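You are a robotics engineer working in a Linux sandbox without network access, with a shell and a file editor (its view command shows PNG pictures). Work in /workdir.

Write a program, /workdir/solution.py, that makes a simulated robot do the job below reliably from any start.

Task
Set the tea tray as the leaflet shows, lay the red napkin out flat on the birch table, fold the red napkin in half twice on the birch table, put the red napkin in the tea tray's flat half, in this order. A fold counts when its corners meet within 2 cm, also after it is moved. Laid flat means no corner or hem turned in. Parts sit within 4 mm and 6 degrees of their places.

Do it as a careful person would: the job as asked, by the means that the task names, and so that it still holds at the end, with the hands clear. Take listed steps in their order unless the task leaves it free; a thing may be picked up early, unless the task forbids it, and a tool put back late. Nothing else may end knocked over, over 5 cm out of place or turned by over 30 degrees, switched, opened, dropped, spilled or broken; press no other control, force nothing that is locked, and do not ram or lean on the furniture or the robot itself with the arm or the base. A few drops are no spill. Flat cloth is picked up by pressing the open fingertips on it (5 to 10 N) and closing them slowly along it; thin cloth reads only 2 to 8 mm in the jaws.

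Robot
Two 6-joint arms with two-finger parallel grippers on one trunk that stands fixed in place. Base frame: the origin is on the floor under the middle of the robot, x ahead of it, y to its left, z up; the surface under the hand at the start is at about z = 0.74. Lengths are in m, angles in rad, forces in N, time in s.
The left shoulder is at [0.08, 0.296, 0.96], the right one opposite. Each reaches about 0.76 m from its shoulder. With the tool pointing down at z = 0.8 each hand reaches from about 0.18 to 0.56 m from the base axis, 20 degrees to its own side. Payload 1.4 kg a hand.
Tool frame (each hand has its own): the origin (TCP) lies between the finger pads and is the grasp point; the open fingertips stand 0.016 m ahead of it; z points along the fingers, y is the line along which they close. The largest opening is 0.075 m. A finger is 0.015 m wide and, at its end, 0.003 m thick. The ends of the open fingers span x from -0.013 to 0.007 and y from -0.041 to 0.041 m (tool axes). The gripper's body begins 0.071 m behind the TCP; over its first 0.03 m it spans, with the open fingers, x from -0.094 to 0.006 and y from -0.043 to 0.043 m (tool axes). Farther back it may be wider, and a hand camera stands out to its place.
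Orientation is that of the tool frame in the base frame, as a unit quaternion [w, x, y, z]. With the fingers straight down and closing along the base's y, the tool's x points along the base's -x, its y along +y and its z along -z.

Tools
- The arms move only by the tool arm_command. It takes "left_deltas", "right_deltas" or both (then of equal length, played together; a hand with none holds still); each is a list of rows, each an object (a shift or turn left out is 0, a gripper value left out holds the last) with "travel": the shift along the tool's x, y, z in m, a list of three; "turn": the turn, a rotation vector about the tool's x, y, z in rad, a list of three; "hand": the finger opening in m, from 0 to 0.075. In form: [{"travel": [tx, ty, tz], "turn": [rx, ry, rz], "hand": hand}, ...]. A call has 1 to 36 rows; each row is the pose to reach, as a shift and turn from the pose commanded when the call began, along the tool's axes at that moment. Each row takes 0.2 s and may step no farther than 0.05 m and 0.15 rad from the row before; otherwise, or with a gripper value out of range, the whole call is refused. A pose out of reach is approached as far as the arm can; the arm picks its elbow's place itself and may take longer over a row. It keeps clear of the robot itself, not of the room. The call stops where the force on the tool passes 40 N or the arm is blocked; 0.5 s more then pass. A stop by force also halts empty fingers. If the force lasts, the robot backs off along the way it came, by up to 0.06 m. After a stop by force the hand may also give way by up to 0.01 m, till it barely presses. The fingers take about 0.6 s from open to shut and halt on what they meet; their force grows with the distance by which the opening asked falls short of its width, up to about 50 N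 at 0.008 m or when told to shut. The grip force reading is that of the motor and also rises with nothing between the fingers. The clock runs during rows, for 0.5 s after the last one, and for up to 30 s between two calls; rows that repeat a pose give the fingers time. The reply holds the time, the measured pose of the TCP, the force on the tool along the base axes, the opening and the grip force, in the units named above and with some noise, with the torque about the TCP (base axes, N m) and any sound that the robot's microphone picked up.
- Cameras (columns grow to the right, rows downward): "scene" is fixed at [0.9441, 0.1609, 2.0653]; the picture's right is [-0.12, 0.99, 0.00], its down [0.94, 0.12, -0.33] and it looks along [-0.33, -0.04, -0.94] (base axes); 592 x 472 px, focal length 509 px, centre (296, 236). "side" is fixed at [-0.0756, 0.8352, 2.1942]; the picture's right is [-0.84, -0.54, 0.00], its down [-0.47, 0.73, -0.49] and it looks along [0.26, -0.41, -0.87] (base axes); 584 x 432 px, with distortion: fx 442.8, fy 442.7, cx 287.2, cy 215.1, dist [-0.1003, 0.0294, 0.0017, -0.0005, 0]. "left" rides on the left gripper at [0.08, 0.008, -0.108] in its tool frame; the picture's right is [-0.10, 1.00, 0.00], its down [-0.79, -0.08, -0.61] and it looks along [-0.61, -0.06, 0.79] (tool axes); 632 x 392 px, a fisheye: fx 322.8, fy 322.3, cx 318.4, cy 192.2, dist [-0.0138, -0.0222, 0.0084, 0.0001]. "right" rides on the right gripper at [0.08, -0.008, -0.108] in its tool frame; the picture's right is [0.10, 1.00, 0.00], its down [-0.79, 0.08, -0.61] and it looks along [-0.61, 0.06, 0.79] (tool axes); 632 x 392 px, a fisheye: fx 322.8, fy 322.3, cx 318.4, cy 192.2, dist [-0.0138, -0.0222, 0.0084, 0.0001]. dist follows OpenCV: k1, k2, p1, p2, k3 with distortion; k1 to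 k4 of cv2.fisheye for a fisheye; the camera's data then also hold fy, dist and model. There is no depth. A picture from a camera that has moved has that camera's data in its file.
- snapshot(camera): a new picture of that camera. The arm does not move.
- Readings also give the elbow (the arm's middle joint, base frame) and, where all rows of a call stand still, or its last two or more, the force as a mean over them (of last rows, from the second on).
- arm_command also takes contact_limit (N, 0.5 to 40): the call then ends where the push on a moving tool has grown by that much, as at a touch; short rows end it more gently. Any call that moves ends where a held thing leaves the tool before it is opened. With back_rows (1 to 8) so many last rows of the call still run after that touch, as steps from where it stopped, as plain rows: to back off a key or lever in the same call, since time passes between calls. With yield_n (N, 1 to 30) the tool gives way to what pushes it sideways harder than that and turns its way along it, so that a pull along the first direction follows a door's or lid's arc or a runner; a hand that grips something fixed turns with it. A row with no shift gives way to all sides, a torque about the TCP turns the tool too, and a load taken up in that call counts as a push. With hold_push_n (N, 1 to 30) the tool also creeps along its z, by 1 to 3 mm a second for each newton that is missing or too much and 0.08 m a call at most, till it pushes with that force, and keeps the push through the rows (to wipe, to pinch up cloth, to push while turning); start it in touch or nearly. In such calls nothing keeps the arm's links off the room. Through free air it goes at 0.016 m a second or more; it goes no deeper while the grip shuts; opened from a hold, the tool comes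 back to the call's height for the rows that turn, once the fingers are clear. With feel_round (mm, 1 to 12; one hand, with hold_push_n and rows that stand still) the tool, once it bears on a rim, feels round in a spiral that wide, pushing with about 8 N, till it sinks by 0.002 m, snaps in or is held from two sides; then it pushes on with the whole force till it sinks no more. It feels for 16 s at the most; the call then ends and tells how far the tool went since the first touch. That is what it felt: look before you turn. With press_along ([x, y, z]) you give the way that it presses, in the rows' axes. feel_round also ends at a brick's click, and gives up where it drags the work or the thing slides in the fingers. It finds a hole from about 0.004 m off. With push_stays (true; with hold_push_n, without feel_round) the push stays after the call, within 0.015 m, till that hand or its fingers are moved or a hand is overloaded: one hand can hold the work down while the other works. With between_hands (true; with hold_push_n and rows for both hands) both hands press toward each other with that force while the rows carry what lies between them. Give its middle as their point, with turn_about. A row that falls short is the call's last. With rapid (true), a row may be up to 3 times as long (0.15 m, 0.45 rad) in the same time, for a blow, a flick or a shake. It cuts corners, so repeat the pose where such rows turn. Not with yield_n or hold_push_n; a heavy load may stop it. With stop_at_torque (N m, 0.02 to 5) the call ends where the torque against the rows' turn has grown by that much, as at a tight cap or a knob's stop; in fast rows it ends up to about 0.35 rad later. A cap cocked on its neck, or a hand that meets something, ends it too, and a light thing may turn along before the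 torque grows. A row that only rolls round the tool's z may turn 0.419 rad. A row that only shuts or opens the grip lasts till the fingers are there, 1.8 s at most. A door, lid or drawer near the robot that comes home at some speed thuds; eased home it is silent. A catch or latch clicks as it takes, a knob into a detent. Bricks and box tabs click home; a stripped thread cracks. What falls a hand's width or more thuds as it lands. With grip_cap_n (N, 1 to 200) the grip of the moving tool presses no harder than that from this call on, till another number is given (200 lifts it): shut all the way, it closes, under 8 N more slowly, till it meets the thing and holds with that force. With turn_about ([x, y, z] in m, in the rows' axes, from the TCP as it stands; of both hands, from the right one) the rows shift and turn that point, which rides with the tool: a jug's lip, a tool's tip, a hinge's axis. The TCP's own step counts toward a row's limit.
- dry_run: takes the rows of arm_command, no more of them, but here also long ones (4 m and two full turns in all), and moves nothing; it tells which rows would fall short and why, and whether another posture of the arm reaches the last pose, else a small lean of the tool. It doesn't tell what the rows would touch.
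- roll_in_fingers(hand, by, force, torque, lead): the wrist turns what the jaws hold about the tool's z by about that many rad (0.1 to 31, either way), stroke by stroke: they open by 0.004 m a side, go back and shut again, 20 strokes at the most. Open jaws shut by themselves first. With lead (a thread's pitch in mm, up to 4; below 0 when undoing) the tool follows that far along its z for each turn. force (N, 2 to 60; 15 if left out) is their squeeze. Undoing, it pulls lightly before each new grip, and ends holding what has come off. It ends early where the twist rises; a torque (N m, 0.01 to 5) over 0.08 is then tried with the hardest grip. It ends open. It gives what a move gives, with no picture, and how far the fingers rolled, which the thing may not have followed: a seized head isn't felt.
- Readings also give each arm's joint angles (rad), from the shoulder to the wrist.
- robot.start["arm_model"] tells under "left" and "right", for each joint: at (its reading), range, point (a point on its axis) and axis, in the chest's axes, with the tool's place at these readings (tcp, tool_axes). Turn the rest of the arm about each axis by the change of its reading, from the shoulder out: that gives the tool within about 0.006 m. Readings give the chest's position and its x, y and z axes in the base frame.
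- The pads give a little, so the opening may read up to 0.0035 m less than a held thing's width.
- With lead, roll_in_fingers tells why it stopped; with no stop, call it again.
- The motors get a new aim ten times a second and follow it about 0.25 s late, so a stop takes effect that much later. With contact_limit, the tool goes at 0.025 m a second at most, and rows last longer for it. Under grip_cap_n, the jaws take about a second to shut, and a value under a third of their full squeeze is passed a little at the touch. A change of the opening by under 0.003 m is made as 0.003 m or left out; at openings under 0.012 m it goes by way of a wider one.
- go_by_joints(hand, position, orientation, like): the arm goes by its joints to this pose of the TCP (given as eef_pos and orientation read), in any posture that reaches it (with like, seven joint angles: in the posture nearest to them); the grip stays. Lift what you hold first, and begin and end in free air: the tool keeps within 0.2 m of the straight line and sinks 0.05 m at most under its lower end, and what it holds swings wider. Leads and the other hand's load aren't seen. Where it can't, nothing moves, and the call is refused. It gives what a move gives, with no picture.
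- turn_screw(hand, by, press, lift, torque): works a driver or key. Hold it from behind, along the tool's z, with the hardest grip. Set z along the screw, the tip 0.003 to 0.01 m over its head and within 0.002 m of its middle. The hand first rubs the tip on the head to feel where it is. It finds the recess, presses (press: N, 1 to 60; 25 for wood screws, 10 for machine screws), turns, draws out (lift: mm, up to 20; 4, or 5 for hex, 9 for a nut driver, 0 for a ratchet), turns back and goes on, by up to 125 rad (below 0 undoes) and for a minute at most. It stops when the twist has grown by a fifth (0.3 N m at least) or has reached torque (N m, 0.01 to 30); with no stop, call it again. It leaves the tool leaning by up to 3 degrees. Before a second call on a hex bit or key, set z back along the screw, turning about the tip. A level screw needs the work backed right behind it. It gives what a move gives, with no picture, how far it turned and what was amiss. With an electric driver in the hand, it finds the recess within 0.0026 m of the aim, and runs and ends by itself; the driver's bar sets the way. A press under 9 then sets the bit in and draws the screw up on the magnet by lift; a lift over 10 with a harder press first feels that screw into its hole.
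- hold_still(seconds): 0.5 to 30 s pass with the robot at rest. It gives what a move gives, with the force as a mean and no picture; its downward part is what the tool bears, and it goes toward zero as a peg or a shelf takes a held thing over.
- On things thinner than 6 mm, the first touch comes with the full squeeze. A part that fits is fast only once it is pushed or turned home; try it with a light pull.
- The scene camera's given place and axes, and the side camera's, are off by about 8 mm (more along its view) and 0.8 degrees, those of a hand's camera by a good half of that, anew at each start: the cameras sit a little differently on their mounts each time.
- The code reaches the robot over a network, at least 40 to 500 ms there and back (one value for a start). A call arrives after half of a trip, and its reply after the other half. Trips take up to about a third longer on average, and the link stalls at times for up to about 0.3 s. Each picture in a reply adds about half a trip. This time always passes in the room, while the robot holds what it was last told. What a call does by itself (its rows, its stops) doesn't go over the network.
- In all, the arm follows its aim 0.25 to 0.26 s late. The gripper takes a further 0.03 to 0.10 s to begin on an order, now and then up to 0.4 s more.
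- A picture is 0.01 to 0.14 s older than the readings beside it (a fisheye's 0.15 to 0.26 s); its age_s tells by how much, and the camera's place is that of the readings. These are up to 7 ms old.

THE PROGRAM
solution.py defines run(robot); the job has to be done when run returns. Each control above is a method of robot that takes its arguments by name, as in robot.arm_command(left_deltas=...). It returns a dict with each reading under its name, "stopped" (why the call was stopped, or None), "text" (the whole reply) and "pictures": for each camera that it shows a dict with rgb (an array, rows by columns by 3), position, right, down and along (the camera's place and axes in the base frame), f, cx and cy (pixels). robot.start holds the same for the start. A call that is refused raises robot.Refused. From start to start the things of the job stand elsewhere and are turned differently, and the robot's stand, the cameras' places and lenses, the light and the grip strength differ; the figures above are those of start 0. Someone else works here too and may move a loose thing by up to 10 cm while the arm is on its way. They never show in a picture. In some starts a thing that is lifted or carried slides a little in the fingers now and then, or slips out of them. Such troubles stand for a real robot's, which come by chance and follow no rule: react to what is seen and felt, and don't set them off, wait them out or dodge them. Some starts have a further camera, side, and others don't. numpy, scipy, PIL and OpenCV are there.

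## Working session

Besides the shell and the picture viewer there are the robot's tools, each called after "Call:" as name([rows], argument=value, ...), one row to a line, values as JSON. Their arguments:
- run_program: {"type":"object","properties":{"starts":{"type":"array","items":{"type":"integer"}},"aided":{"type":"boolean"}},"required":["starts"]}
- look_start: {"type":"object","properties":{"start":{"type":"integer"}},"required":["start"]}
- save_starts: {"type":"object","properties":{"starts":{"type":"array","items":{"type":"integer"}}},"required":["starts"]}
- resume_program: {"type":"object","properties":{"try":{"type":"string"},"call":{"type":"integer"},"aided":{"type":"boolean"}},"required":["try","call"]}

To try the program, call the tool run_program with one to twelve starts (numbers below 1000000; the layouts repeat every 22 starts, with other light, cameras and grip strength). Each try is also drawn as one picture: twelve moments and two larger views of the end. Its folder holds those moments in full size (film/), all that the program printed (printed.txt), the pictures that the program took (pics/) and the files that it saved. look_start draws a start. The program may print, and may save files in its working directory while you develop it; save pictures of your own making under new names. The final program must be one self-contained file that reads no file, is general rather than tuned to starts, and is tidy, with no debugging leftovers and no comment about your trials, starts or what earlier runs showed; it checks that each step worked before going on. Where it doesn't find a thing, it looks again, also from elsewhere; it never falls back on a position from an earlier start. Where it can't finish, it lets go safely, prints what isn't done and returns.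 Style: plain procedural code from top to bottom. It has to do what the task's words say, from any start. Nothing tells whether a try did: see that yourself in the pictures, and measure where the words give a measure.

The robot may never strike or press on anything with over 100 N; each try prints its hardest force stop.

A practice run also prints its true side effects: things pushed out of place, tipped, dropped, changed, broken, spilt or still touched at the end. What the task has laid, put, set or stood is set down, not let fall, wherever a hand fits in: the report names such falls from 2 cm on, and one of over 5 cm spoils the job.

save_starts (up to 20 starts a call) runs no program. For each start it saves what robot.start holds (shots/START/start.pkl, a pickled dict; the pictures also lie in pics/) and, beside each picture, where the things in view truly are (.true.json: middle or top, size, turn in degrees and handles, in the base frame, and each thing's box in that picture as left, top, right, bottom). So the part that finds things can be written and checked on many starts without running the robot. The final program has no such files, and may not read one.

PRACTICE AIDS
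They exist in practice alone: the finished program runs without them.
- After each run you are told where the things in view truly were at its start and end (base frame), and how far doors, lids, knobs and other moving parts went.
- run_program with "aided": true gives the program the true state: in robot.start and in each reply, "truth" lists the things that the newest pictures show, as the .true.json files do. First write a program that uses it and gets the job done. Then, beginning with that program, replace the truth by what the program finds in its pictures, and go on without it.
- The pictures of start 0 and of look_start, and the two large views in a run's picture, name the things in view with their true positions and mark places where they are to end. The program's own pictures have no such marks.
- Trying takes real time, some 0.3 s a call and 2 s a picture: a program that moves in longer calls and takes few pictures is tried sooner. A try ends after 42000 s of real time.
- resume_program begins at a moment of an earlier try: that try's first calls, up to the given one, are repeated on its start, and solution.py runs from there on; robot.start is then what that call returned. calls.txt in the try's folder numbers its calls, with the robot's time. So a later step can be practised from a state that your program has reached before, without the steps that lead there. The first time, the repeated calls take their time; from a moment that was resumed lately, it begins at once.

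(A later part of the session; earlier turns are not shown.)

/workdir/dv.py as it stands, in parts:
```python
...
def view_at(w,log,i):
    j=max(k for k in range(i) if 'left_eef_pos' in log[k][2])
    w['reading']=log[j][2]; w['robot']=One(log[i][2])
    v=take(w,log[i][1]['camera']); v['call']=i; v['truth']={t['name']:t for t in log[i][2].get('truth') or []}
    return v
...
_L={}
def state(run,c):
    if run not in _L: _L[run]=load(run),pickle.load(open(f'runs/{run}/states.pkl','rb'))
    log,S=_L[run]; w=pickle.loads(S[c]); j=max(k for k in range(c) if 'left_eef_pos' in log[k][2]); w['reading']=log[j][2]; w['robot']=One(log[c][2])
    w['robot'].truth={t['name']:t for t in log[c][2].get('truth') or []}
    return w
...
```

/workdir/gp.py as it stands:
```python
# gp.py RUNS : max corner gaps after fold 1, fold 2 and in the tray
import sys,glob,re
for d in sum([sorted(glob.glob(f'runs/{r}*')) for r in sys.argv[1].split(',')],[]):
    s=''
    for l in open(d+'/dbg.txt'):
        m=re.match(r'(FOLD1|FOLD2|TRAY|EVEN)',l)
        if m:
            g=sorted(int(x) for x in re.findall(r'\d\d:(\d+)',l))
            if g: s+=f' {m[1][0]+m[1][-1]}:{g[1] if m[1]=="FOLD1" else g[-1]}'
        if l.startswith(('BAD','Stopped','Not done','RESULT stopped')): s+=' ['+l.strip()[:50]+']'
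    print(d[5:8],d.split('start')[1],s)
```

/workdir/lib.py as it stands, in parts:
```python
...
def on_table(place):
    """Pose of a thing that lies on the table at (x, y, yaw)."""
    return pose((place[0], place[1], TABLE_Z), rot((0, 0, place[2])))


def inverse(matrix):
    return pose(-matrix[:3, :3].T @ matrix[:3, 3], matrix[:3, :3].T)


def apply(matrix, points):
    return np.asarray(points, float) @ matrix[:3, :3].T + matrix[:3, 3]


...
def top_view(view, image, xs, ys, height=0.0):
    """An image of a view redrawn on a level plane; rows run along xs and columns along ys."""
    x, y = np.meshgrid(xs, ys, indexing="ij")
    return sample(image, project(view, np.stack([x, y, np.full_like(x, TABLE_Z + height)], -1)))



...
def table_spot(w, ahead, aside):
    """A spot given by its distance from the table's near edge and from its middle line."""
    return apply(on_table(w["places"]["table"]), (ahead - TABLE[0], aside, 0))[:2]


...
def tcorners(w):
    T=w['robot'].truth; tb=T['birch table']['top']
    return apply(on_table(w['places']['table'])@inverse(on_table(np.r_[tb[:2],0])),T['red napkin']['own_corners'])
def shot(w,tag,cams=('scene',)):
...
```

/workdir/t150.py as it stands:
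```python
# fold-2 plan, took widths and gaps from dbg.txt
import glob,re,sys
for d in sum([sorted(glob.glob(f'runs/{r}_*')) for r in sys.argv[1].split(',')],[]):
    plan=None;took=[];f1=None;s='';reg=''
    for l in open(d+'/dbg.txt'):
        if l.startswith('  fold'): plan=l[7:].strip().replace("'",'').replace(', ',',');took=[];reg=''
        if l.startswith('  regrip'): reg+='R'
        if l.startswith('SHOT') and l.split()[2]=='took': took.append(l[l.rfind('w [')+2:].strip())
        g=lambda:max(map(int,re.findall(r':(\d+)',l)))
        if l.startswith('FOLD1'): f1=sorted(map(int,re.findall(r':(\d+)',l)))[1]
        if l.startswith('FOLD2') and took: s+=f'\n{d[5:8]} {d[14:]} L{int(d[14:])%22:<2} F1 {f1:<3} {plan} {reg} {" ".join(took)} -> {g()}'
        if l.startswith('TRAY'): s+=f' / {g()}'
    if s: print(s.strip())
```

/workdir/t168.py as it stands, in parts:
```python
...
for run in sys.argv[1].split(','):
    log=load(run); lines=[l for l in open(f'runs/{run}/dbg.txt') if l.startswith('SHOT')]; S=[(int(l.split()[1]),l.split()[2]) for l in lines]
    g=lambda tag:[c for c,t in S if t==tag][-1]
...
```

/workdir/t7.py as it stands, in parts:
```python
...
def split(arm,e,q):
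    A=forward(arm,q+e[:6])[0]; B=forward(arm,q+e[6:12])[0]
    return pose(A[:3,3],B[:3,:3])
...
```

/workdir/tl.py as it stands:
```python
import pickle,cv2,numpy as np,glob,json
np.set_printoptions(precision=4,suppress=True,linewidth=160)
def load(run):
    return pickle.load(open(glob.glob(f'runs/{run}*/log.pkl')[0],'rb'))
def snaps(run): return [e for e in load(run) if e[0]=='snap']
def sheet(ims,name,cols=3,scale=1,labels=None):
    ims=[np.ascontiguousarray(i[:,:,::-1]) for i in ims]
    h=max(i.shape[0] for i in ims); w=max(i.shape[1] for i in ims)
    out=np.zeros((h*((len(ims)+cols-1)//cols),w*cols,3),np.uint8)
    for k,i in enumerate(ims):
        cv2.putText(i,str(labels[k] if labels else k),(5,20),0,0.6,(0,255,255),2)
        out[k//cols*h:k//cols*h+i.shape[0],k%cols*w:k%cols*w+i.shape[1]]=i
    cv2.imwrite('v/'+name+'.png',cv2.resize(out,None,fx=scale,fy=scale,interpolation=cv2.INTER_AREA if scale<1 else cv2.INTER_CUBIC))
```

Call:
run_program(starts=[474,475,476,477,478,479,480,481,482,483,490,492], aided=true)

```text
start 474: the program ran to its end; ended at 1204 s after 698 calls; force stops 0; side effects: none; picture: runs/146_start474/film.png
truly, at the start (base frame, m): wooden tea tray middle [0.563, 0.294, 0.751], turned -92.0 degrees; tea cup middle [0.417, 0.553, 0.781], turned -53.0 degrees; mint tea tin middle [0.342, 0.226, 0.778], turned -7.0 degrees; sugar pot middle [0.313, 0.157, 0.767], turned -17.0 degrees; tea infuser middle [0.391, 0.425, 0.775], turned 56.0 degrees; cup lid middle [0.365, 0.32, 0.763], turned -90.0 degrees; sugar pot lid middle [0.315, 0.083, 0.754], turned 167.0 degrees; red napkin middle [0.453, -0.322, 0.757], its own corners [[0.495, -0.206, 0.766], [0.474, -0.309, 0.741], [0.489, -0.489, 0.741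], [0.329, -0.26, 0.741]], 38% lying open; birch table top [0.68, 0.12, 0.74], turned -90.0 degrees; tea tray's flat half top [0.56, 0.218, 0.745], turned -92.0 degrees; drying board middle [0.365, 0.29, 0.744], turned -90.0 degrees
truly, at the end (base frame, m): wooden tea tray middle [0.563, 0.294, 0.751], turned -92.0 degrees; tea cup middle [0.515, 0.399, 0.781], turned -81.0 degrees; mint tea tin middle [0.622, 0.432, 0.775], turned 52.0 degrees; sugar pot middle [0.619, 0.354, 0.767], turned 64.0 degrees; tea infuser middle [0.515, 0.4, 0.8], turned 47.0 degrees; cup lid middle [0.516, 0.399, 0.835], turned -82.0 degrees; sugar pot lid middle [0.62, 0.354, 0.791], turned -39.0 degrees; red napkin middle [0.564, 0.217, 0.747], its own corners [[0.486, 0.145, 0.746], [0.497, 0.144, 0.751], [0.487, 0.143, 0.747], [0.486, 0.147, 0.746]], 27% lying open; birch table top [0.68, 0.12, 0.74], turned -90.0 degrees; tea tray's flat half top [0.561, 0.218, 0.745], turned -92.0 degrees; moisture meter middle [0.3, -0.667, 0.91], turned 90.0 degrees; copper watering jug middle [0.088, -0.731, 0.962], turned -70.0 degrees; drying board middle [0.365, 0.29, 0.744], turned -90.0 degrees; soaking bowl middle [-0.12, -0.68, 0.928], turned 90.0 degrees; seedling tray middle [0.57, -0.71, 0.934], turned 90.0 degrees

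start 475: the program ran to its end; ended at 1327 s after 831 calls; force stops 0; side effects: none; picture: runs/146_start475/film.png
truly, at the start (base frame, m): wooden tea tray middle [0.569, 0.284, 0.751], turned -89.0 degrees; tea cup middle [0.348, 0.529, 0.784], turned -12.0 degrees; mint tea tin middle [0.327, 0.224, 0.778], turned -50.0 degrees; sugar pot middle [0.365, 0.154, 0.77], turned -90.0 degrees; tea infuser middle [0.397, 0.416, 0.775], turned -113.0 degrees; cup lid middle [0.375, 0.31, 0.763], turned 5.0 degrees; sugar pot lid middle [0.365, 0.077, 0.757], turned -90.0 degrees; red napkin middle [0.477, -0.283, 0.757], its own corners [[0.556, -0.195, 0.752], [0.523, -0.302, 0.741], [0.476, -0.438, 0.761], [0.379, -0.205, 0.741]], 37% lying open; birch table top [0.68, 0.12, 0.74], turned -90.0 degrees; tea tray's flat half top [0.569, 0.207, 0.745], turned -89.0 degrees; drying board middle [0.365, 0.29, 0.744], turned -90.0 degrees
truly, at the end (base frame, m): wooden tea tray middle [0.569, 0.284, 0.751], turned -89.0 degrees; tea cup middle [0.515, 0.386, 0.781], turned -40.0 degrees; mint tea tin middle [0.62, 0.424, 0.775], turned 8.0 degrees; sugar pot middle [0.619, 0.344, 0.767], turned -61.0 degrees; tea infuser middle [0.515, 0.386, 0.8], turned -122.0 degrees; cup lid middle [0.515, 0.386, 0.835], turned 15.0 degrees; sugar pot lid middle [0.619, 0.344, 0.791], turned -49.0 degrees; red napkin middle [0.426, -0.148, 0.748], its own corners [[0.501, -0.025, 0.742], [0.462, -0.313, 0.741], [0.456, -0.276, 0.741], [0.344, -0.048, 0.741]], 32% lying open; birch table top [0.68, 0.12, 0.74], turned -90.0 degrees; tea tray's flat half top [0.57, 0.207, 0.745], turned -89.0 degrees; moisture meter middle [0.3, -0.667, 0.91],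 turned 90.0 degrees; copper watering jug middle [0.088, -0.731, 0.962], turned -70.0 degrees; drying board middle [0.365, 0.29, 0.744], turned -90.0 degrees; soaking bowl middle [-0.12, -0.68, 0.928], turned 90.0 degrees; seedling tray middle [0.57, -0.71, 0.934], turned 90.0 degrees

start 476: the program ran to its end; ended at 1108 s after 723 calls; force stops 0; side effects: none; picture: runs/146_start476/film.png
truly, at the start (base frame, m): wooden tea tray middle [0.56, 0.38, 0.751], turned -90.0 degrees; tea cup middle [0.343, 0.626, 0.784], turned -107.0 degrees; mint tea tin middle [0.335, 0.328, 0.778], turned -161.0 degrees; sugar pot middle [0.333, 0.254, 0.77], turned -14.0 degrees; tea infuser middle [0.329, 0.514, 0.775], turned -78.0 degrees; cup lid middle [0.396, 0.416, 0.763], turned -23.0 degrees; sugar pot lid middle [0.365, 0.177, 0.757], turned -90.0 degrees; red napkin middle [0.46, -0.17, 0.758], its own corners [[0.498, -0.087, 0.764], [0.492, -0.185, 0.741], [0.463, -0.328, 0.763], [0.351, -0.099, 0.741]], 37% lying open; birch table top [0.68, 0.22, 0.74], turned -90.0 degrees; tea tray's flat half top [0.56, 0.304, 0.745], turned -90.0 degrees; drying board middle [0.365, 0.39, 0.744], turned -90.0 degrees
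truly, at the end (base frame, m): wooden tea tray middle [0.56, 0.38, 0.751], turned -90.0 degrees; tea cup middle [0.507, 0.484, 0.781], turned -134.0 degrees; mint tea tin middle [0.612, 0.521, 0.775], turned -101.0 degrees; sugar pot middle [0.611, 0.443, 0.767], turned 36.0 degrees; tea infuser middle [0.507, 0.484, 0.8], turned -94.0 degrees; cup lid middle [0.507, 0.483, 0.835], turned -21.0 degrees; sugar pot lid middle [0.611, 0.443, 0.791], turned -61.0 degrees; red napkin middle [0.571, 0.298, 0.748], its own corners [[0.504, 0.214, 0.746], [0.509, 0.221, 0.753], [0.501, 0.218, 0.747], [0.502, 0.216, 0.746]], 26% lying open; birch table top [0.68, 0.22, 0.74], turned -90.0 degrees; tea tray's flat half top [0.56, 0.304, 0.745], turned -90.0 degrees; moisture meter middle [0.3, -0.567, 0.91], turned 90.0 degrees; copper watering jug middle [0.088, -0.631, 0.962], turned -70.0 degrees; drying board middle [0.365, 0.39, 0.744], turned -90.0 degrees; soaking bowl middle [-0.12, -0.58, 0.928], turned 90.0 degrees; seed jar lid middle [-0.04, -0.75, 0.984], turned 90.0 degrees; seedling tray middle [0.57, -0.61, 0.934], turned 90.0 degrees

start 477: the program ran to its end; ended at 1183 s after 725 calls; force stops 0; side effects: none; picture: runs/146_start477/film.png
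truly, at the start (base frame, m): wooden tea tray middle [0.521, 0.302, 0.751], turned -89.0 degrees; tea cup middle [0.311, 0.53, 0.784], turned -168.0 degrees; mint tea tin middle [0.315, 0.234, 0.778], turned -90.0 degrees; sugar pot middle [0.315, 0.154, 0.77], turned -90.0 degrees; tea infuser middle [0.28, 0.407, 0.775], turned -37.0 degrees; cup lid middle [0.279, 0.306, 0.763], turned -10.0 degrees; sugar pot lid middle [0.315, 0.077, 0.757], turned -90.0 degrees; red napkin middle [0.459, -0.304, 0.758], its own corners [[0.457, -0.199, 0.761], [0.507, -0.289, 0.741], [0.547, -0.42, 0.741], [0.343, -0.276, 0.741]], 34% lying open; birch table top [0.63, 0.12, 0.74], turned -90.0 degrees; tea tray's flat half top [0.523, 0.226, 0.745], turned -89.0 degrees; drying board middle [0.315, 0.29, 0.744], turned -90.0 degrees
truly, at the end (base frame, m): wooden tea tray middle [0.521, 0.303, 0.751], turned -89.0 degrees; tea cup middle [0.466, 0.406, 0.781], turned 164.0 degrees; mint tea tin middle [0.57, 0.444, 0.775], turned -30.0 degrees; sugar pot middle [0.572, 0.364, 0.767], turned -40.0 degrees; tea infuser middle [0.465, 0.406, 0.8], turned -79.0 degrees; cup lid middle [0.465, 0.405, 0.835], turned -59.0 degrees; sugar pot lid middle [0.572, 0.363, 0.791], turned -44.0 degrees; red napkin middle [0.526, 0.222, 0.748], its own corners [[0.455, 0.144, 0.746], [0.466, 0.142, 0.749], [0.456, 0.141, 0.747], [0.454, 0.146, 0.746]], 26% lying open; birch table top [0.63, 0.12, 0.74], turned -90.0 degrees; tea tray's flat half top [0.523, 0.226, 0.745], turned -89.0 degrees; moisture meter middle [0.25, -0.667, 0.91], turned 90.0 degrees; copper watering jug middle [0.038, -0.731, 0.962], turned -70.0 degrees; drying board middle [0.315, 0.29, 0.744], turned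 -90.0 degrees; seedling tray middle [0.52, -0.71, 0.934], turned 90.0 degrees

start 478: the program ran to its end; ended at 1090 s after 683 calls; force stops 0; side effects: none; picture: runs/146_start478/film.png
truly, at the start (base frame, m): wooden tea tray middle [0.567, 0.345, 0.751], turned -92.0 degrees; tea cup middle [0.346, 0.582, 0.784], turned 22.0 degrees; mint tea tin middle [0.389, 0.28, 0.778], turned -134.0 degrees; sugar pot middle [0.404, 0.207, 0.77], turned -3.0 degrees; tea infuser middle [0.309, 0.482, 0.772], turned 103.0 degrees; cup lid middle [0.335, 0.383, 0.763], turned -16.0 degrees; sugar pot lid middle [0.365, 0.127, 0.757], turned -90.0 degrees; red napkin middle [0.479, -0.256, 0.761], its own corners [[0.551, -0.165, 0.753], [0.498, -0.248, 0.741], [0.519, -0.4, 0.768], [0.386, -0.196, 0.741]], 32% lying open; birch table top [0.68, 0.17, 0.74], turned -90.0 degrees; tea tray's flat half top [0.565, 0.269, 0.745], turned -92.0 degrees; drying board middle [0.365, 0.34, 0.744], turned -90.0 degrees
truly, at the end (base frame, m): wooden tea tray middle [0.567, 0.345, 0.751], turned -92.0 degrees; tea cup middle [0.518, 0.451, 0.781], turned -15.0 degrees; mint tea tin middle [0.625, 0.483, 0.775], turned -113.0 degrees; sugar pot middle [0.622, 0.405, 0.767], turned 22.0 degrees; tea infuser middle [0.517, 0.45, 0.8], turned 53.0 degrees; cup lid middle [0.518, 0.45, 0.835], turned -16.0 degrees; sugar pot lid middle [0.622, 0.405, 0.791], turned -49.0 degrees; red napkin middle [0.578, 0.272, 0.747], its own corners [[0.505, 0.194, 0.746], [0.504, 0.204, 0.75], [0.5, 0.203, 0.747], [0.498, 0.201, 0.746]], 27% lying open; birch table top [0.68, 0.17, 0.74], turned -90.0 degrees; tea tray's flat half top [0.565, 0.269, 0.745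], turned -92.0 degrees; moisture meter middle [0.3, -0.617, 0.91], turned 90.0 degrees; copper watering jug middle [0.088, -0.681, 0.962], turned -70.0 degrees; drying board middle [0.365, 0.34, 0.744], turned -90.0 degrees; soaking bowl middle [-0.12, -0.63, 0.928], turned 90.0 degrees; seedling tray middle [0.57, -0.66, 0.934], turned 90.0 degrees; seed jar lid middle [-0.04, -0.8, 0.984], turned 90.0 degrees

start 479: the program ran to its end; ended at 1314 s after 846 calls; force stops 0; side effects: none; picture: runs/146_start479/film.png
truly, at the start (base frame, m): wooden tea tray middle [0.512, 0.348, 0.751], turned -92.0 degrees; tea cup middle [0.369, 0.578, 0.781], turned 4.0 degrees; mint tea tin middle [0.348, 0.274, 0.778], turned 120.0 degrees; sugar pot middle [0.283, 0.195, 0.77], turned -26.0 degrees; tea infuser middle [0.308, 0.497, 0.775], turned -91.0 degrees; cup lid middle [0.315, 0.37, 0.763], turned -90.0 degrees; sugar pot lid middle [0.266, 0.117, 0.754], turned 129.0 degrees; red napkin middle [0.385, -0.263, 0.759], its own corners [[0.43, -0.159, 0.754], [0.407, -0.272, 0.741], [0.399, -0.417, 0.764], [0.332, -0.197, 0.741]], 30% lying open; birch table top [0.63, 0.17, 0.74], turned -90.0 degrees; tea tray's flat half top [0.509, 0.271, 0.745], turned -92.0 degrees; drying board middle [0.315, 0.34, 0.744], turned -90.0 degrees
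truly, at the end (base frame, m): wooden tea tray middle [0.513, 0.349, 0.751], turned -92.0 degrees; tea cup middle [0.463, 0.455, 0.781], turned -16.0 degrees; mint tea tin middle [0.57, 0.488, 0.775], turned 144.0 degrees; sugar pot middle [0.567, 0.407, 0.767], turned 56.0 degrees; tea infuser middle [0.464, 0.455, 0.8], turned -112.0 degrees; cup lid middle [0.464, 0.455, 0.835], turned -85.0 degrees; sugar pot lid middle [0.567, 0.408, 0.791], turned 43.0 degrees; red napkin middle [0.422, -0.123, 0.745], its own corners [[0.29, -0.037, 0.741], [0.542, 0.0, 0.742], [0.551, -0.279, 0.741], [0.274, -0.163, 0.741]], 60% lying open; birch table top [0.63, 0.17, 0.74], turned -90.0 degrees; tea tray's flat half top [0.511, 0.273, 0.745], turned -92.0 degrees; moisture meter middle [0.25, -0.617, 0.91], turned 90.0 degrees; copper watering jug middle [0.038, -0.681, 0.962], turned -70.0 degrees; drying board middle [0.314, 0.34, 0.744], turned -90.0 degrees; seedling tray middle [0.52, -0.66, 0.934], turned 90.0 degrees; soaking bowl middle [-0.17, -0.63, 0.928], turned 90.0 degrees

start 480: the program ran to its end; ended at 1314 s after 839 calls; force stops 0; side effects: none; picture: runs/146_start480/film.png
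truly, at the start (base frame, m): wooden tea tray middle [0.51, 0.28, 0.751], turned -90.0 degrees; tea cup middle [0.28, 0.523, 0.784], turned -36.0 degrees; mint tea tin middle [0.287, 0.224, 0.778], turned 73.0 degrees; sugar pot middle [0.367, 0.229, 0.767], turned -149.0 degrees; tea infuser middle [0.277, 0.395, 0.775], turned -7.0 degrees; cup lid middle [0.315, 0.32, 0.763], turned -90.0 degrees; sugar pot lid middle [0.279, 0.072, 0.757], turned -150.0 degrees; red napkin middle [0.372, -0.266, 0.76], its own corners [[0.409, -0.164, 0.755], [0.388, -0.269, 0.741], [0.401, -0.412, 0.77], [0.314, -0.208, 0.741]], 30% lying open; birch table top [0.63, 0.12, 0.74], turned -90.0 degrees; tea tray's flat half top [0.51, 0.204, 0.745], turned -90.0 degrees; drying board middle [0.315, 0.29, 0.744], turned -90.0 degrees
truly, at the end (base frame, m): wooden tea tray middle [0.51, 0.28, 0.751], turned -90.0 degrees; tea cup middle [0.457, 0.384, 0.781], turned -87.0 degrees; mint tea tin middle [0.563, 0.421, 0.775], turned 155.0 degrees; sugar pot middle [0.561, 0.341, 0.767], turned -137.0 degrees; tea infuser middle [0.457, 0.383, 0.8], turned -64.0 degrees; cup lid middle [0.456, 0.383, 0.835], turned -84.0 degrees; sugar pot lid middle [0.56, 0.341, 0.791], turned -85.0 degrees; red napkin middle [0.504, 0.199, 0.749], its own corners [[0.444, 0.113, 0.746], [0.443, 0.124, 0.749], [0.427, 0.126, 0.747], [0.433, 0.116, 0.746]], 26% lying open; birch table top [0.63, 0.12, 0.74], turned -90.0 degrees; tea tray's flat half top [0.51, 0.204, 0.745], turned -90.0 degrees; moisture meter middle [0.25, -0.667, 0.91], turned 90.0 degrees; drying board middle [0.315, 0.29, 0.744], turned -90.0 degrees; copper watering jug middle [0.038, -0.731, 0.962], turned -70.0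 degrees; seedling tray middle [0.52, -0.71, 0.934], turned 90.0 degrees

start 481: the program ran to its end; ended at 1337 s after 748 calls; force stops 0; side effects: none; picture: runs/146_start481/film.png
truly, at the start (base frame, m): wooden tea tray middle [0.569, 0.386, 0.751], turned -89.0 degrees; tea cup middle [0.392, 0.622, 0.784], turned 116.0 degrees; mint tea tin middle [0.386, 0.323, 0.778], turned -13.0 degrees; sugar pot middle [0.308, 0.314, 0.766], turned -29.0 degrees; tea infuser middle [0.347, 0.53, 0.775], turned -67.0 degrees; cup lid middle [0.317, 0.448, 0.761], turned -91.0 degrees; sugar pot lid middle [0.403, 0.227, 0.757], turned -162.0 degrees; red napkin middle [0.453, -0.17, 0.757], its own corners [[0.474, -0.061, 0.75], [0.472, -0.166, 0.74], [0.53, -0.309, 0.767], [0.334, -0.137, 0.741]], 35% lying open; birch table top [0.68, 0.22, 0.74], turned -90.0 degrees; tea tray's flat half top [0.571, 0.309, 0.745], turned -89.0 degrees; drying board middle [0.365, 0.39, 0.744], turned -90.0 degrees
truly, at the end (base frame, m): wooden tea tray middle [0.57, 0.386, 0.751], turned -89.0 degrees; tea cup middle [0.515, 0.489, 0.781], turned 94.0 degrees; mint tea tin middle [0.619, 0.526, 0.775], turned 14.0 degrees; sugar pot middle [0.621, 0.447, 0.767], turned 61.0 degrees; tea infuser middle [0.515, 0.489, 0.8], turned -80.0 degrees; cup lid middle [0.515, 0.49, 0.835], turned -143.0 degrees; sugar pot lid middle [0.621, 0.447, 0.791], turned -130.0 degrees; red napkin middle [0.427, -0.042, 0.743], its own corners [[0.253, -0.156, 0.71], [0.328, 0.059, 0.741], [0.579, 0.096, 0.741], [0.531, -0.193, 0.741]], 85% lying open; birch table top [0.68, 0.22, 0.74], turned -90.0 degrees; tea tray's flat half top [0.571, 0.31, 0.745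], turned -89.0 degrees; moisture meter middle [0.3, -0.567, 0.91], turned 90.0 degrees; copper watering jug middle [0.088, -0.631, 0.962], turned -70.0 degrees; drying board middle [0.365, 0.39, 0.744], turned -90.0 degrees; soaking bowl middle [-0.12, -0.58, 0.928], turned 90.0 degrees; seedling tray middle [0.57, -0.61, 0.934], turned 90.0 degrees; seed jar lid middle [-0.04, -0.75, 0.984], turned 90.0 degrees

start 482: the program ran to its end; ended at 1268 s after 667 calls; force stops 0; side effects: none; picture: runs/146_start482/film.png
truly, at the start (base frame, m): wooden tea tray middle [0.568, 0.291, 0.751], turned -92.0 degrees; tea cup middle [0.363, 0.521, 0.784], turned 32.0 degrees; mint tea tin middle [0.365, 0.234, 0.778], turned -90.0 degrees; sugar pot middle [0.336, 0.152, 0.77], turned -163.0 degrees; tea infuser middle [0.399, 0.413, 0.775], turned 170.0 degrees; cup lid middle [0.344, 0.319, 0.763], turned -148.0 degrees; sugar pot lid middle [0.365, 0.077, 0.757], turned -90.0 degrees; red napkin middle [0.426, -0.322, 0.758], its own corners [[0.483, -0.221, 0.753], [0.465, -0.343, 0.741], [0.438, -0.483, 0.743], [0.309, -0.254, 0.741]], 35% lying open; birch table top [0.68, 0.12, 0.74], turned -90.0 degrees; tea tray's flat half top [0.565, 0.215, 0.745], turned -92.0 degrees; drying board middle [0.365, 0.29, 0.744], turned -90.0 degrees
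truly, at the end (base frame, m): wooden tea tray middle [0.568, 0.291, 0.751], turned -92.0 degrees; tea cup middle [0.519, 0.396, 0.781], turned 3.0 degrees; mint tea tin middle [0.626, 0.429, 0.775], turned -64.0 degrees; sugar pot middle [0.623, 0.349, 0.767], turned -122.0 degrees; tea infuser middle [0.519, 0.396, 0.8], turned 160.0 degrees; cup lid middle [0.518, 0.395, 0.835], turned -140.0 degrees; sugar pot lid middle [0.624, 0.349, 0.791], turned -54.0 degrees; red napkin middle [0.567, 0.215, 0.748], its own corners [[0.484, 0.152, 0.746], [0.49, 0.153, 0.749], [0.479, 0.153, 0.747], [0.479, 0.156, 0.746]], 27% lying open; birch table top [0.68, 0.12, 0.74], turned -90.0 degrees; tea tray's flat half top [0.565, 0.215, 0.745], turned -92.0 degrees; moisture meter middle [0.3, -0.667, 0.91], turned 90.0 degrees; copper watering jug middle [0.088, -0.731, 0.962], turned -70.0 degrees; drying board middle [0.365, 0.29, 0.744], turned -90.0 degrees; soaking bowl middle [-0.12, -0.68, 0.928], turned 90.0 degrees; seedling tray middle [0.57, -0.71, 0.934], turned 90.0 degrees

start 483: the program ran to its end; ended at 1332 s after 808 calls; force stops 0; side effects: none; picture: runs/146_start483/film.png
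truly, at the start (base frame, m): wooden tea tray middle [0.569, 0.346, 0.751], turned -89.0 degrees; tea cup middle [0.331, 0.563, 0.784], turned 162.0 degrees; mint tea tin middle [0.391, 0.368, 0.778], turned 86.0 degrees; sugar pot middle [0.419, 0.198, 0.767], turned 100.0 degrees; tea infuser middle [0.339, 0.469, 0.775], turned 103.0 degrees; cup lid middle [0.311, 0.385, 0.76], turned -81.0 degrees; sugar pot lid middle [0.34, 0.218, 0.757], turned 116.0 degrees; red napkin middle [0.498, -0.238, 0.756], its own corners [[0.586, -0.15, 0.751], [0.523, -0.231, 0.741], [0.501, -0.391, 0.741], [0.418, -0.155, 0.741]], 36% lying open; birch table top [0.68, 0.17, 0.74], turned -90.0 degrees; tea tray's flat half top [0.57, 0.27, 0.745], turned -89.0 degrees; drying board middle [0.365, 0.34, 0.744], turned -90.0 degrees
truly, at the end (base frame, m): wooden tea tray middle [0.569, 0.346, 0.751], turned -89.0 degrees; tea cup middle [0.515, 0.449, 0.781], turned 136.0 degrees; mint tea tin middle [0.621, 0.487, 0.775], turned 93.0 degrees; sugar pot middle [0.622, 0.408, 0.767], turned 128.0 degrees; tea infuser middle [0.514, 0.449, 0.8], turned 90.0 degrees; cup lid middle [0.514, 0.449, 0.835], turned -126.0 degrees; sugar pot lid middle [0.623, 0.408, 0.791], turned 158.0 degrees; red napkin middle [0.322, -0.128, 0.747], its own corners [[0.481, -0.198, 0.741], [0.337, 0.071, 0.741], [0.294, -0.015, 0.761], [0.327, -0.258, 0.741]], 53% lying open; birch table top [0.68, 0.17, 0.74], turned -90.0 degrees; tea tray's flat half top [0.571, 0.27, 0.745], turned -89.0 degrees; moisture meter middle [0.3, -0.617, 0.91], turned 90.0 degrees; copper watering jug middle [0.088, -0.681, 0.962], turned -70.0 degrees; drying board middle [0.365, 0.34, 0.744], turned -90.0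 degrees; soaking bowl middle [-0.12, -0.63, 0.928], turned 90.0 degrees; seedling tray middle [0.57, -0.66, 0.934], turned 90.0 degrees; seed jar lid middle [-0.04, -0.8, 0.984], turned 90.0 degrees

start 490: the program ran to its end; ended at 1413 s after 915 calls; force stops 0; side effects: none; picture: runs/146_start490/film.png
truly, at the start (base frame, m): wooden tea tray middle [0.61, 0.33, 0.751], turned -90.0 degrees; tea cup middle [0.418, 0.569, 0.784], turned 83.0 degrees; mint tea tin middle [0.469, 0.303, 0.775], turned 174.0 degrees; sugar pot middle [0.415, 0.204, 0.77], turned -90.0 degrees; tea infuser middle [0.383, 0.462, 0.775], turned -169.0 degrees; cup lid middle [0.362, 0.288, 0.76], turned -29.0 degrees; sugar pot lid middle [0.367, 0.085, 0.754], turned -91.0 degrees; red napkin middle [0.483, -0.253, 0.759], its own corners [[0.546, -0.15, 0.754], [0.513, -0.265, 0.741], [0.499, -0.401, 0.766], [0.389, -0.182, 0.741]], 32% lying open; birch table top [0.73, 0.17, 0.74], turned -90.0 degrees; tea tray's flat half top [0.61, 0.254, 0.745], turned -90.0 degrees; drying board middle [0.415, 0.34, 0.744], turned -90.0 degrees
truly, at the end (base frame, m): wooden tea tray middle [0.61, 0.33, 0.751], turned -90.0 degrees; tea cup middle [0.559, 0.435, 0.781], turned 60.0 degrees; mint tea tin middle [0.663, 0.471, 0.775], turned -171.0 degrees; sugar pot middle [0.661, 0.393, 0.767], turned -77.0 degrees; tea infuser middle [0.559, 0.435, 0.8], turned -180.0 degrees; cup lid middle [0.559, 0.435, 0.835], turned 20.0 degrees; sugar pot lid middle [0.66, 0.394, 0.791], turned 49.0 degrees; red napkin middle [0.619, 0.256, 0.75], its own corners [[0.536, 0.184, 0.749], [0.549, 0.184, 0.751], [0.553, 0.18, 0.746], [0.535, 0.191, 0.748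]], 26% lying open; birch table top [0.73, 0.17, 0.74], turned -90.0 degrees; tea tray's flat half top [0.61, 0.254, 0.745], turned -90.0 degrees; moisture meter middle [0.35, -0.617, 0.91], turned 90.0 degrees; copper watering jug middle [0.138, -0.681, 0.962], turned -70.0 degrees; drying board middle [0.416, 0.34, 0.744], turned -90.0 degrees; soaking bowl middle [-0.07, -0.63, 0.928], turned 90.0 degrees; seed jar lid middle [0.01, -0.8, 0.984], turned 90.0 degrees; seed jar middle [0.01, -0.8, 0.944], turned 90.0 degrees

start 492: the program ran to its end; ended at 1313 s after 701 calls; force stops 0; side effects: none; picture: runs/146_start492/film.png
truly, at the start (base frame, m): wooden tea tray middle [0.56, 0.23, 0.751], turned -90.0 degrees; tea cup middle [0.343, 0.505, 0.781], turned -78.0 degrees; mint tea tin middle [0.381, 0.192, 0.778], turned 75.0 degrees; sugar pot middle [0.308, 0.122, 0.766], turned 0.0 degrees; tea infuser middle [0.395, 0.366, 0.775], turned -42.0 degrees; cup lid middle [0.365, 0.27, 0.763], turned -90.0 degrees; sugar pot lid middle [0.365, 0.027, 0.757], turned -90.0 degrees; red napkin middle [0.475, -0.334, 0.758], its own corners [[0.541, -0.241, 0.759], [0.506, -0.34, 0.74], [0.488, -0.467, 0.741], [0.382, -0.24, 0.741]], 34% lying open; birch table top [0.68, 0.07, 0.74], turned -90.0 degrees; tea tray's flat half top [0.56, 0.154, 0.745], turned -90.0 degrees; drying board middle [0.365, 0.24, 0.744], turned -90.0 degrees
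truly, at the end (base frame, m): wooden tea tray middle [0.573, 0.23, 0.751], turned -87.0 degrees; tea cup middle [0.515, 0.33, 0.781], turned -105.0 degrees; mint tea tin middle [0.618, 0.372, 0.775], turned 103.0 degrees; sugar pot middle [0.621, 0.292, 0.767], turned 63.0 degrees; tea infuser middle [0.515, 0.33, 0.8], turned -47.0 degrees; cup lid middle [0.514, 0.33, 0.835], turned -78.0 degrees; sugar pot lid middle [0.62, 0.292, 0.791], turned -49.0 degrees; red napkin middle [0.356, -0.126, 0.751], its own corners [[0.38, -0.188, 0.767], [0.28, -0.135, 0.742], [0.259, -0.226, 0.724], [0.356, -0.178, 0.744]], 24% lying open; birch table top [0.68, 0.07, 0.74], turned -90.0 degrees; tea tray's flat half top [0.577, 0.154, 0.745], turned -87.0 degrees; moisture meter middle [0.3, -0.717, 0.91], turned 90.0 degrees; copper watering jug middle [0.088, -0.781, 0.962], turned -70.0 degrees; drying board middle [0.361, 0.24, 0.744], turned -91.0 degrees
```

```bash
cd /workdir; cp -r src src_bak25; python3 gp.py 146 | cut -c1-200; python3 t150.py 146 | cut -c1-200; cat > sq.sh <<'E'
#!/bin/bash
# sq.sh RUN : sequence of laying steps
for d in runs/$1_*; do echo -n "${d:9} L$(( ${d##*start} % 22 )) t0=$(grep -m1 'SHOT.* flat' $d/dbg.txt | cut -d' ' -f5): "; grep -E "^FLAT|  open|shake|BAD|^FOLD" $d/dbg.txt | awk '{if($1=="FLAT")printf "%s %.2f; ",$2,$3; else if($1~/FOLD/) printf "%s; ",$1; else printf "%s %s; ",$1,$2}' | tr -d "[]'" | sed 's/ 0\./ ./g'; echo; done
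E
chmod +x sq.sh; ./sq.sh 146; grep -c '!!' runs/146_*/dbg.txt | tr '\n' ' '
```

```text
146 474  F1:10 F2:9 TY:12
146 475  [Stopped: the napkin could not be laid flat. Not do]
146 476  F1:9 F2:11 TY:11
146 477  F1:11 F2:13 TY:12
146 478  F1:5 F2:14 TY:10
146 479  [Stopped: the napkin could not be laid flat. Not do]
146 480  F1:22 F2:25 TY:21
146 481  [Stopped: the napkin could not be laid flat. Not do]
146 482  F1:8 F2:12 TY:11
146 483  F1:11 F2:320 F2:320 F2:54 [BAD second fold] [Stopped: the napkin could not be laid flat. Not do]
146 490  F1:5 F2:23 TY:21
146 492  F1:5 F2:236 [BAD second fold] [Stopped: the napkin could not be laid flat. Not do]
146 474 L12 F1 10  0.37 {l: [(-57,44),(-90,45)],r: [(-237,35),(90,20)]}  [19, 26] -> 9 / 12
146 476 L14 F1 9   0.48 {l: [(-61,40),(-90,41)],r: [(-241,40),(90,24)]}  [23, 27] -> 11 / 11
146 477 L15 F1 11  0.13 {l: [(-61,35),(-90,36)],r: [(-241,40),(90,24)]}  [22, 29] -> 13 / 12
146 478 L16 F1 5   0.48 {l: [(-58,40),(-90,41)],r: [(-238,40),(90,24)]}  [22, 29] -> 14 / 10
146 480 L18 F1 22  0.13 {l: [(-59,35),(-90,36)],r: [(-239,40),(90,24)]}  [22, 110] [22, 86] [22, 26] -> 25 / 21
146 482 L20 F1 8   -0.0 {l: [(-52,44),(-90,45)],r: [(-232,30),(90,16)]}  [21, 31] -> 12 / 11
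146 483 L21 F1 11  0.07 {l: [(-59,40),(-90,41)],r: [(-239,35),(90,20)]}  [32, 43] -> 54
146 490 L6  F1 5   0.4 {l: [(-56,44),(-90,45)],r: [(-236,35),(90,20)]}  [22, 27] -> 23 / 21
146 492 L8  F1 5   0.46 {l: [(-69,40),(-90,41)],r: [(-249,40),(90,24)]}  [19, 19] [19, 19] [19, 19] -> 236
start474 L12 t0=734:  .36; spread .69; comb .69; lay .75; dip .99; FOLD1; FOLD2; 
start475 L13 t0=658:  .36; spread .66; comb .88; lay .34; draw .34; spread .34; comb .42; lay .41; draw .47; lay .43; draw .43; miss .41; spread .42; comb .45; lay .30; draw .30; 
start476 L14 t0=678:  .35; spread .67; comb .77; lay .71; dip 1.00; draw 1.00; FOLD1; FOLD2; 
start477 L15 t0=672:  .31; spread .67; comb .80; lay .74; dip .95; push .86; dip 1.00; FOLD1; FOLD2; 
start478 L16 t0=657:  .28; spread .65; comb .88; lay .77; dip .98; FOLD1; FOLD2; 
start479 L17 t0=1036:  .27; spread .51; comb .72; draw .74; lay .71; draw .91; turn .59; 
start480 L18 t0=658:  .28; spread .39; comb .48; draw .69; draw .69; miss .73; comb .80; lay .85; dip .95; push .83; dip 1.00; FOLD1; FOLD2; 
start481 L19 t0=881:  .32; spread .44; comb .63; lay .81; draw .91; turn .69; comb .82; turn .66; comb .84; 
start482 L20 t0=767:  .33; spread .70; comb .94; draw .96; push .83; dip .99; FOLD1; FOLD2; 
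start483 L21 t0=612:  .34; spread .74; comb .86; lay .78; dip .87; push .73; dip 1.00; draw .98; FOLD1; FOLD2; FOLD2; FOLD2; BAD second; shake 1.0;  .21; spread .28; comb .27; lay .50; 
start490 L6 t0=601:  .31; spread .64; comb .77; lay .41; draw .42; lay .60; draw .62; miss .56; comb .64; lay .68; draw .67; lay .76; dip .99; draw .99; FOLD1; FOLD2; 
start492 L8 t0=711:  .32; spread .69; comb .66; lay .71; dip .99; FOLD1; FOLD2; BAD second; shake 1.0;  .21; spread .22; comb .23; 
runs/146_start474/dbg.txt:3 runs/146_start475/dbg.txt:7 runs/146_start476/dbg.txt:4 runs/146_start477/dbg.txt:7 runs/146_start478/dbg.txt:1 runs/146_start479/dbg.txt:46 runs/146_start480/dbg.txt:4 runs/146_start481/dbg.txt:4 runs/146_start482/dbg.txt:2 runs/146_start483/dbg.txt:8 runs/146_start490/dbg.txt:12 runs/146_start492/dbg.txt:3 
```

```bash
cd /workdir && cat > t172.py <<'E'
# t172.py RUN_startK[:a:b],... cols scale : table-fixed top views of the laying steps with true corners
from dv import *
import sys,dv
ims=[];L=[]
for a in sys.argv[1].split(','):
    run,lo,hi=(a+':0:99').split(':')[:3]; lines=list(open(f'runs/{run}/dbg.txt')); S=[]
    for i,l in enumerate(lines):
        if l.startswith('SHOT') and l.split()[2] in('flat','turn'):
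            n=[x for x in lines[i:i+3] if x.startswith('FLAT')]
            S.append((int(l.split()[1]),'half turn' if l.split()[2]=='turn' else ' '.join(n[0].split()[1:3]).replace("'",'').replace('[','').replace(']','')))
    for c,t in S[int(lo):int(hi)]:
        w=state(run,c); v=view_at(w,dv._L[run][0],c); T=v['truth']; tb=w['places']['table']; res=.0015
        m=table_spot(w,.19,-.3); xs=m[0]+np.arange(.24,-.24,-res)[:320]; ys=m[1]+np.arange(.27,-.27,-res)[:360]
        im=np.clip(top_view(v,v['rgb'],xs,ys,.004),0,255); im=np.uint8(255*np.clip(im/np.percentile(im,99.8),0,1)**1.6).copy()
        if 'red napkin' in T:
            p=apply(on_table(tb)@inverse(on_table(np.r_[T['birch table']['top'][:2],0])),T['red napkin']['own_corners'])
            for i,q in enumerate(p): cv2.circle(im,(int((ys[0]-q[1])/res),int((xs[0]-q[0])/res)),4,[(0,0,255),(255,255,0),(0,255,255),(0,255,0)][i],-1)
        ims.append(im); L.append(f'{run[9:]}:{c} {t}')
    dv._L.clear()
sheet(ims,'a',int(sys.argv[2]),float(sys.argv[3]),L)
E
python3 t172.py 146_start475:0:8,146_start479,146_start481:1:9,146_start490:1:9,145_start468:12:20 8 0.68
```

```text
(no output)
```

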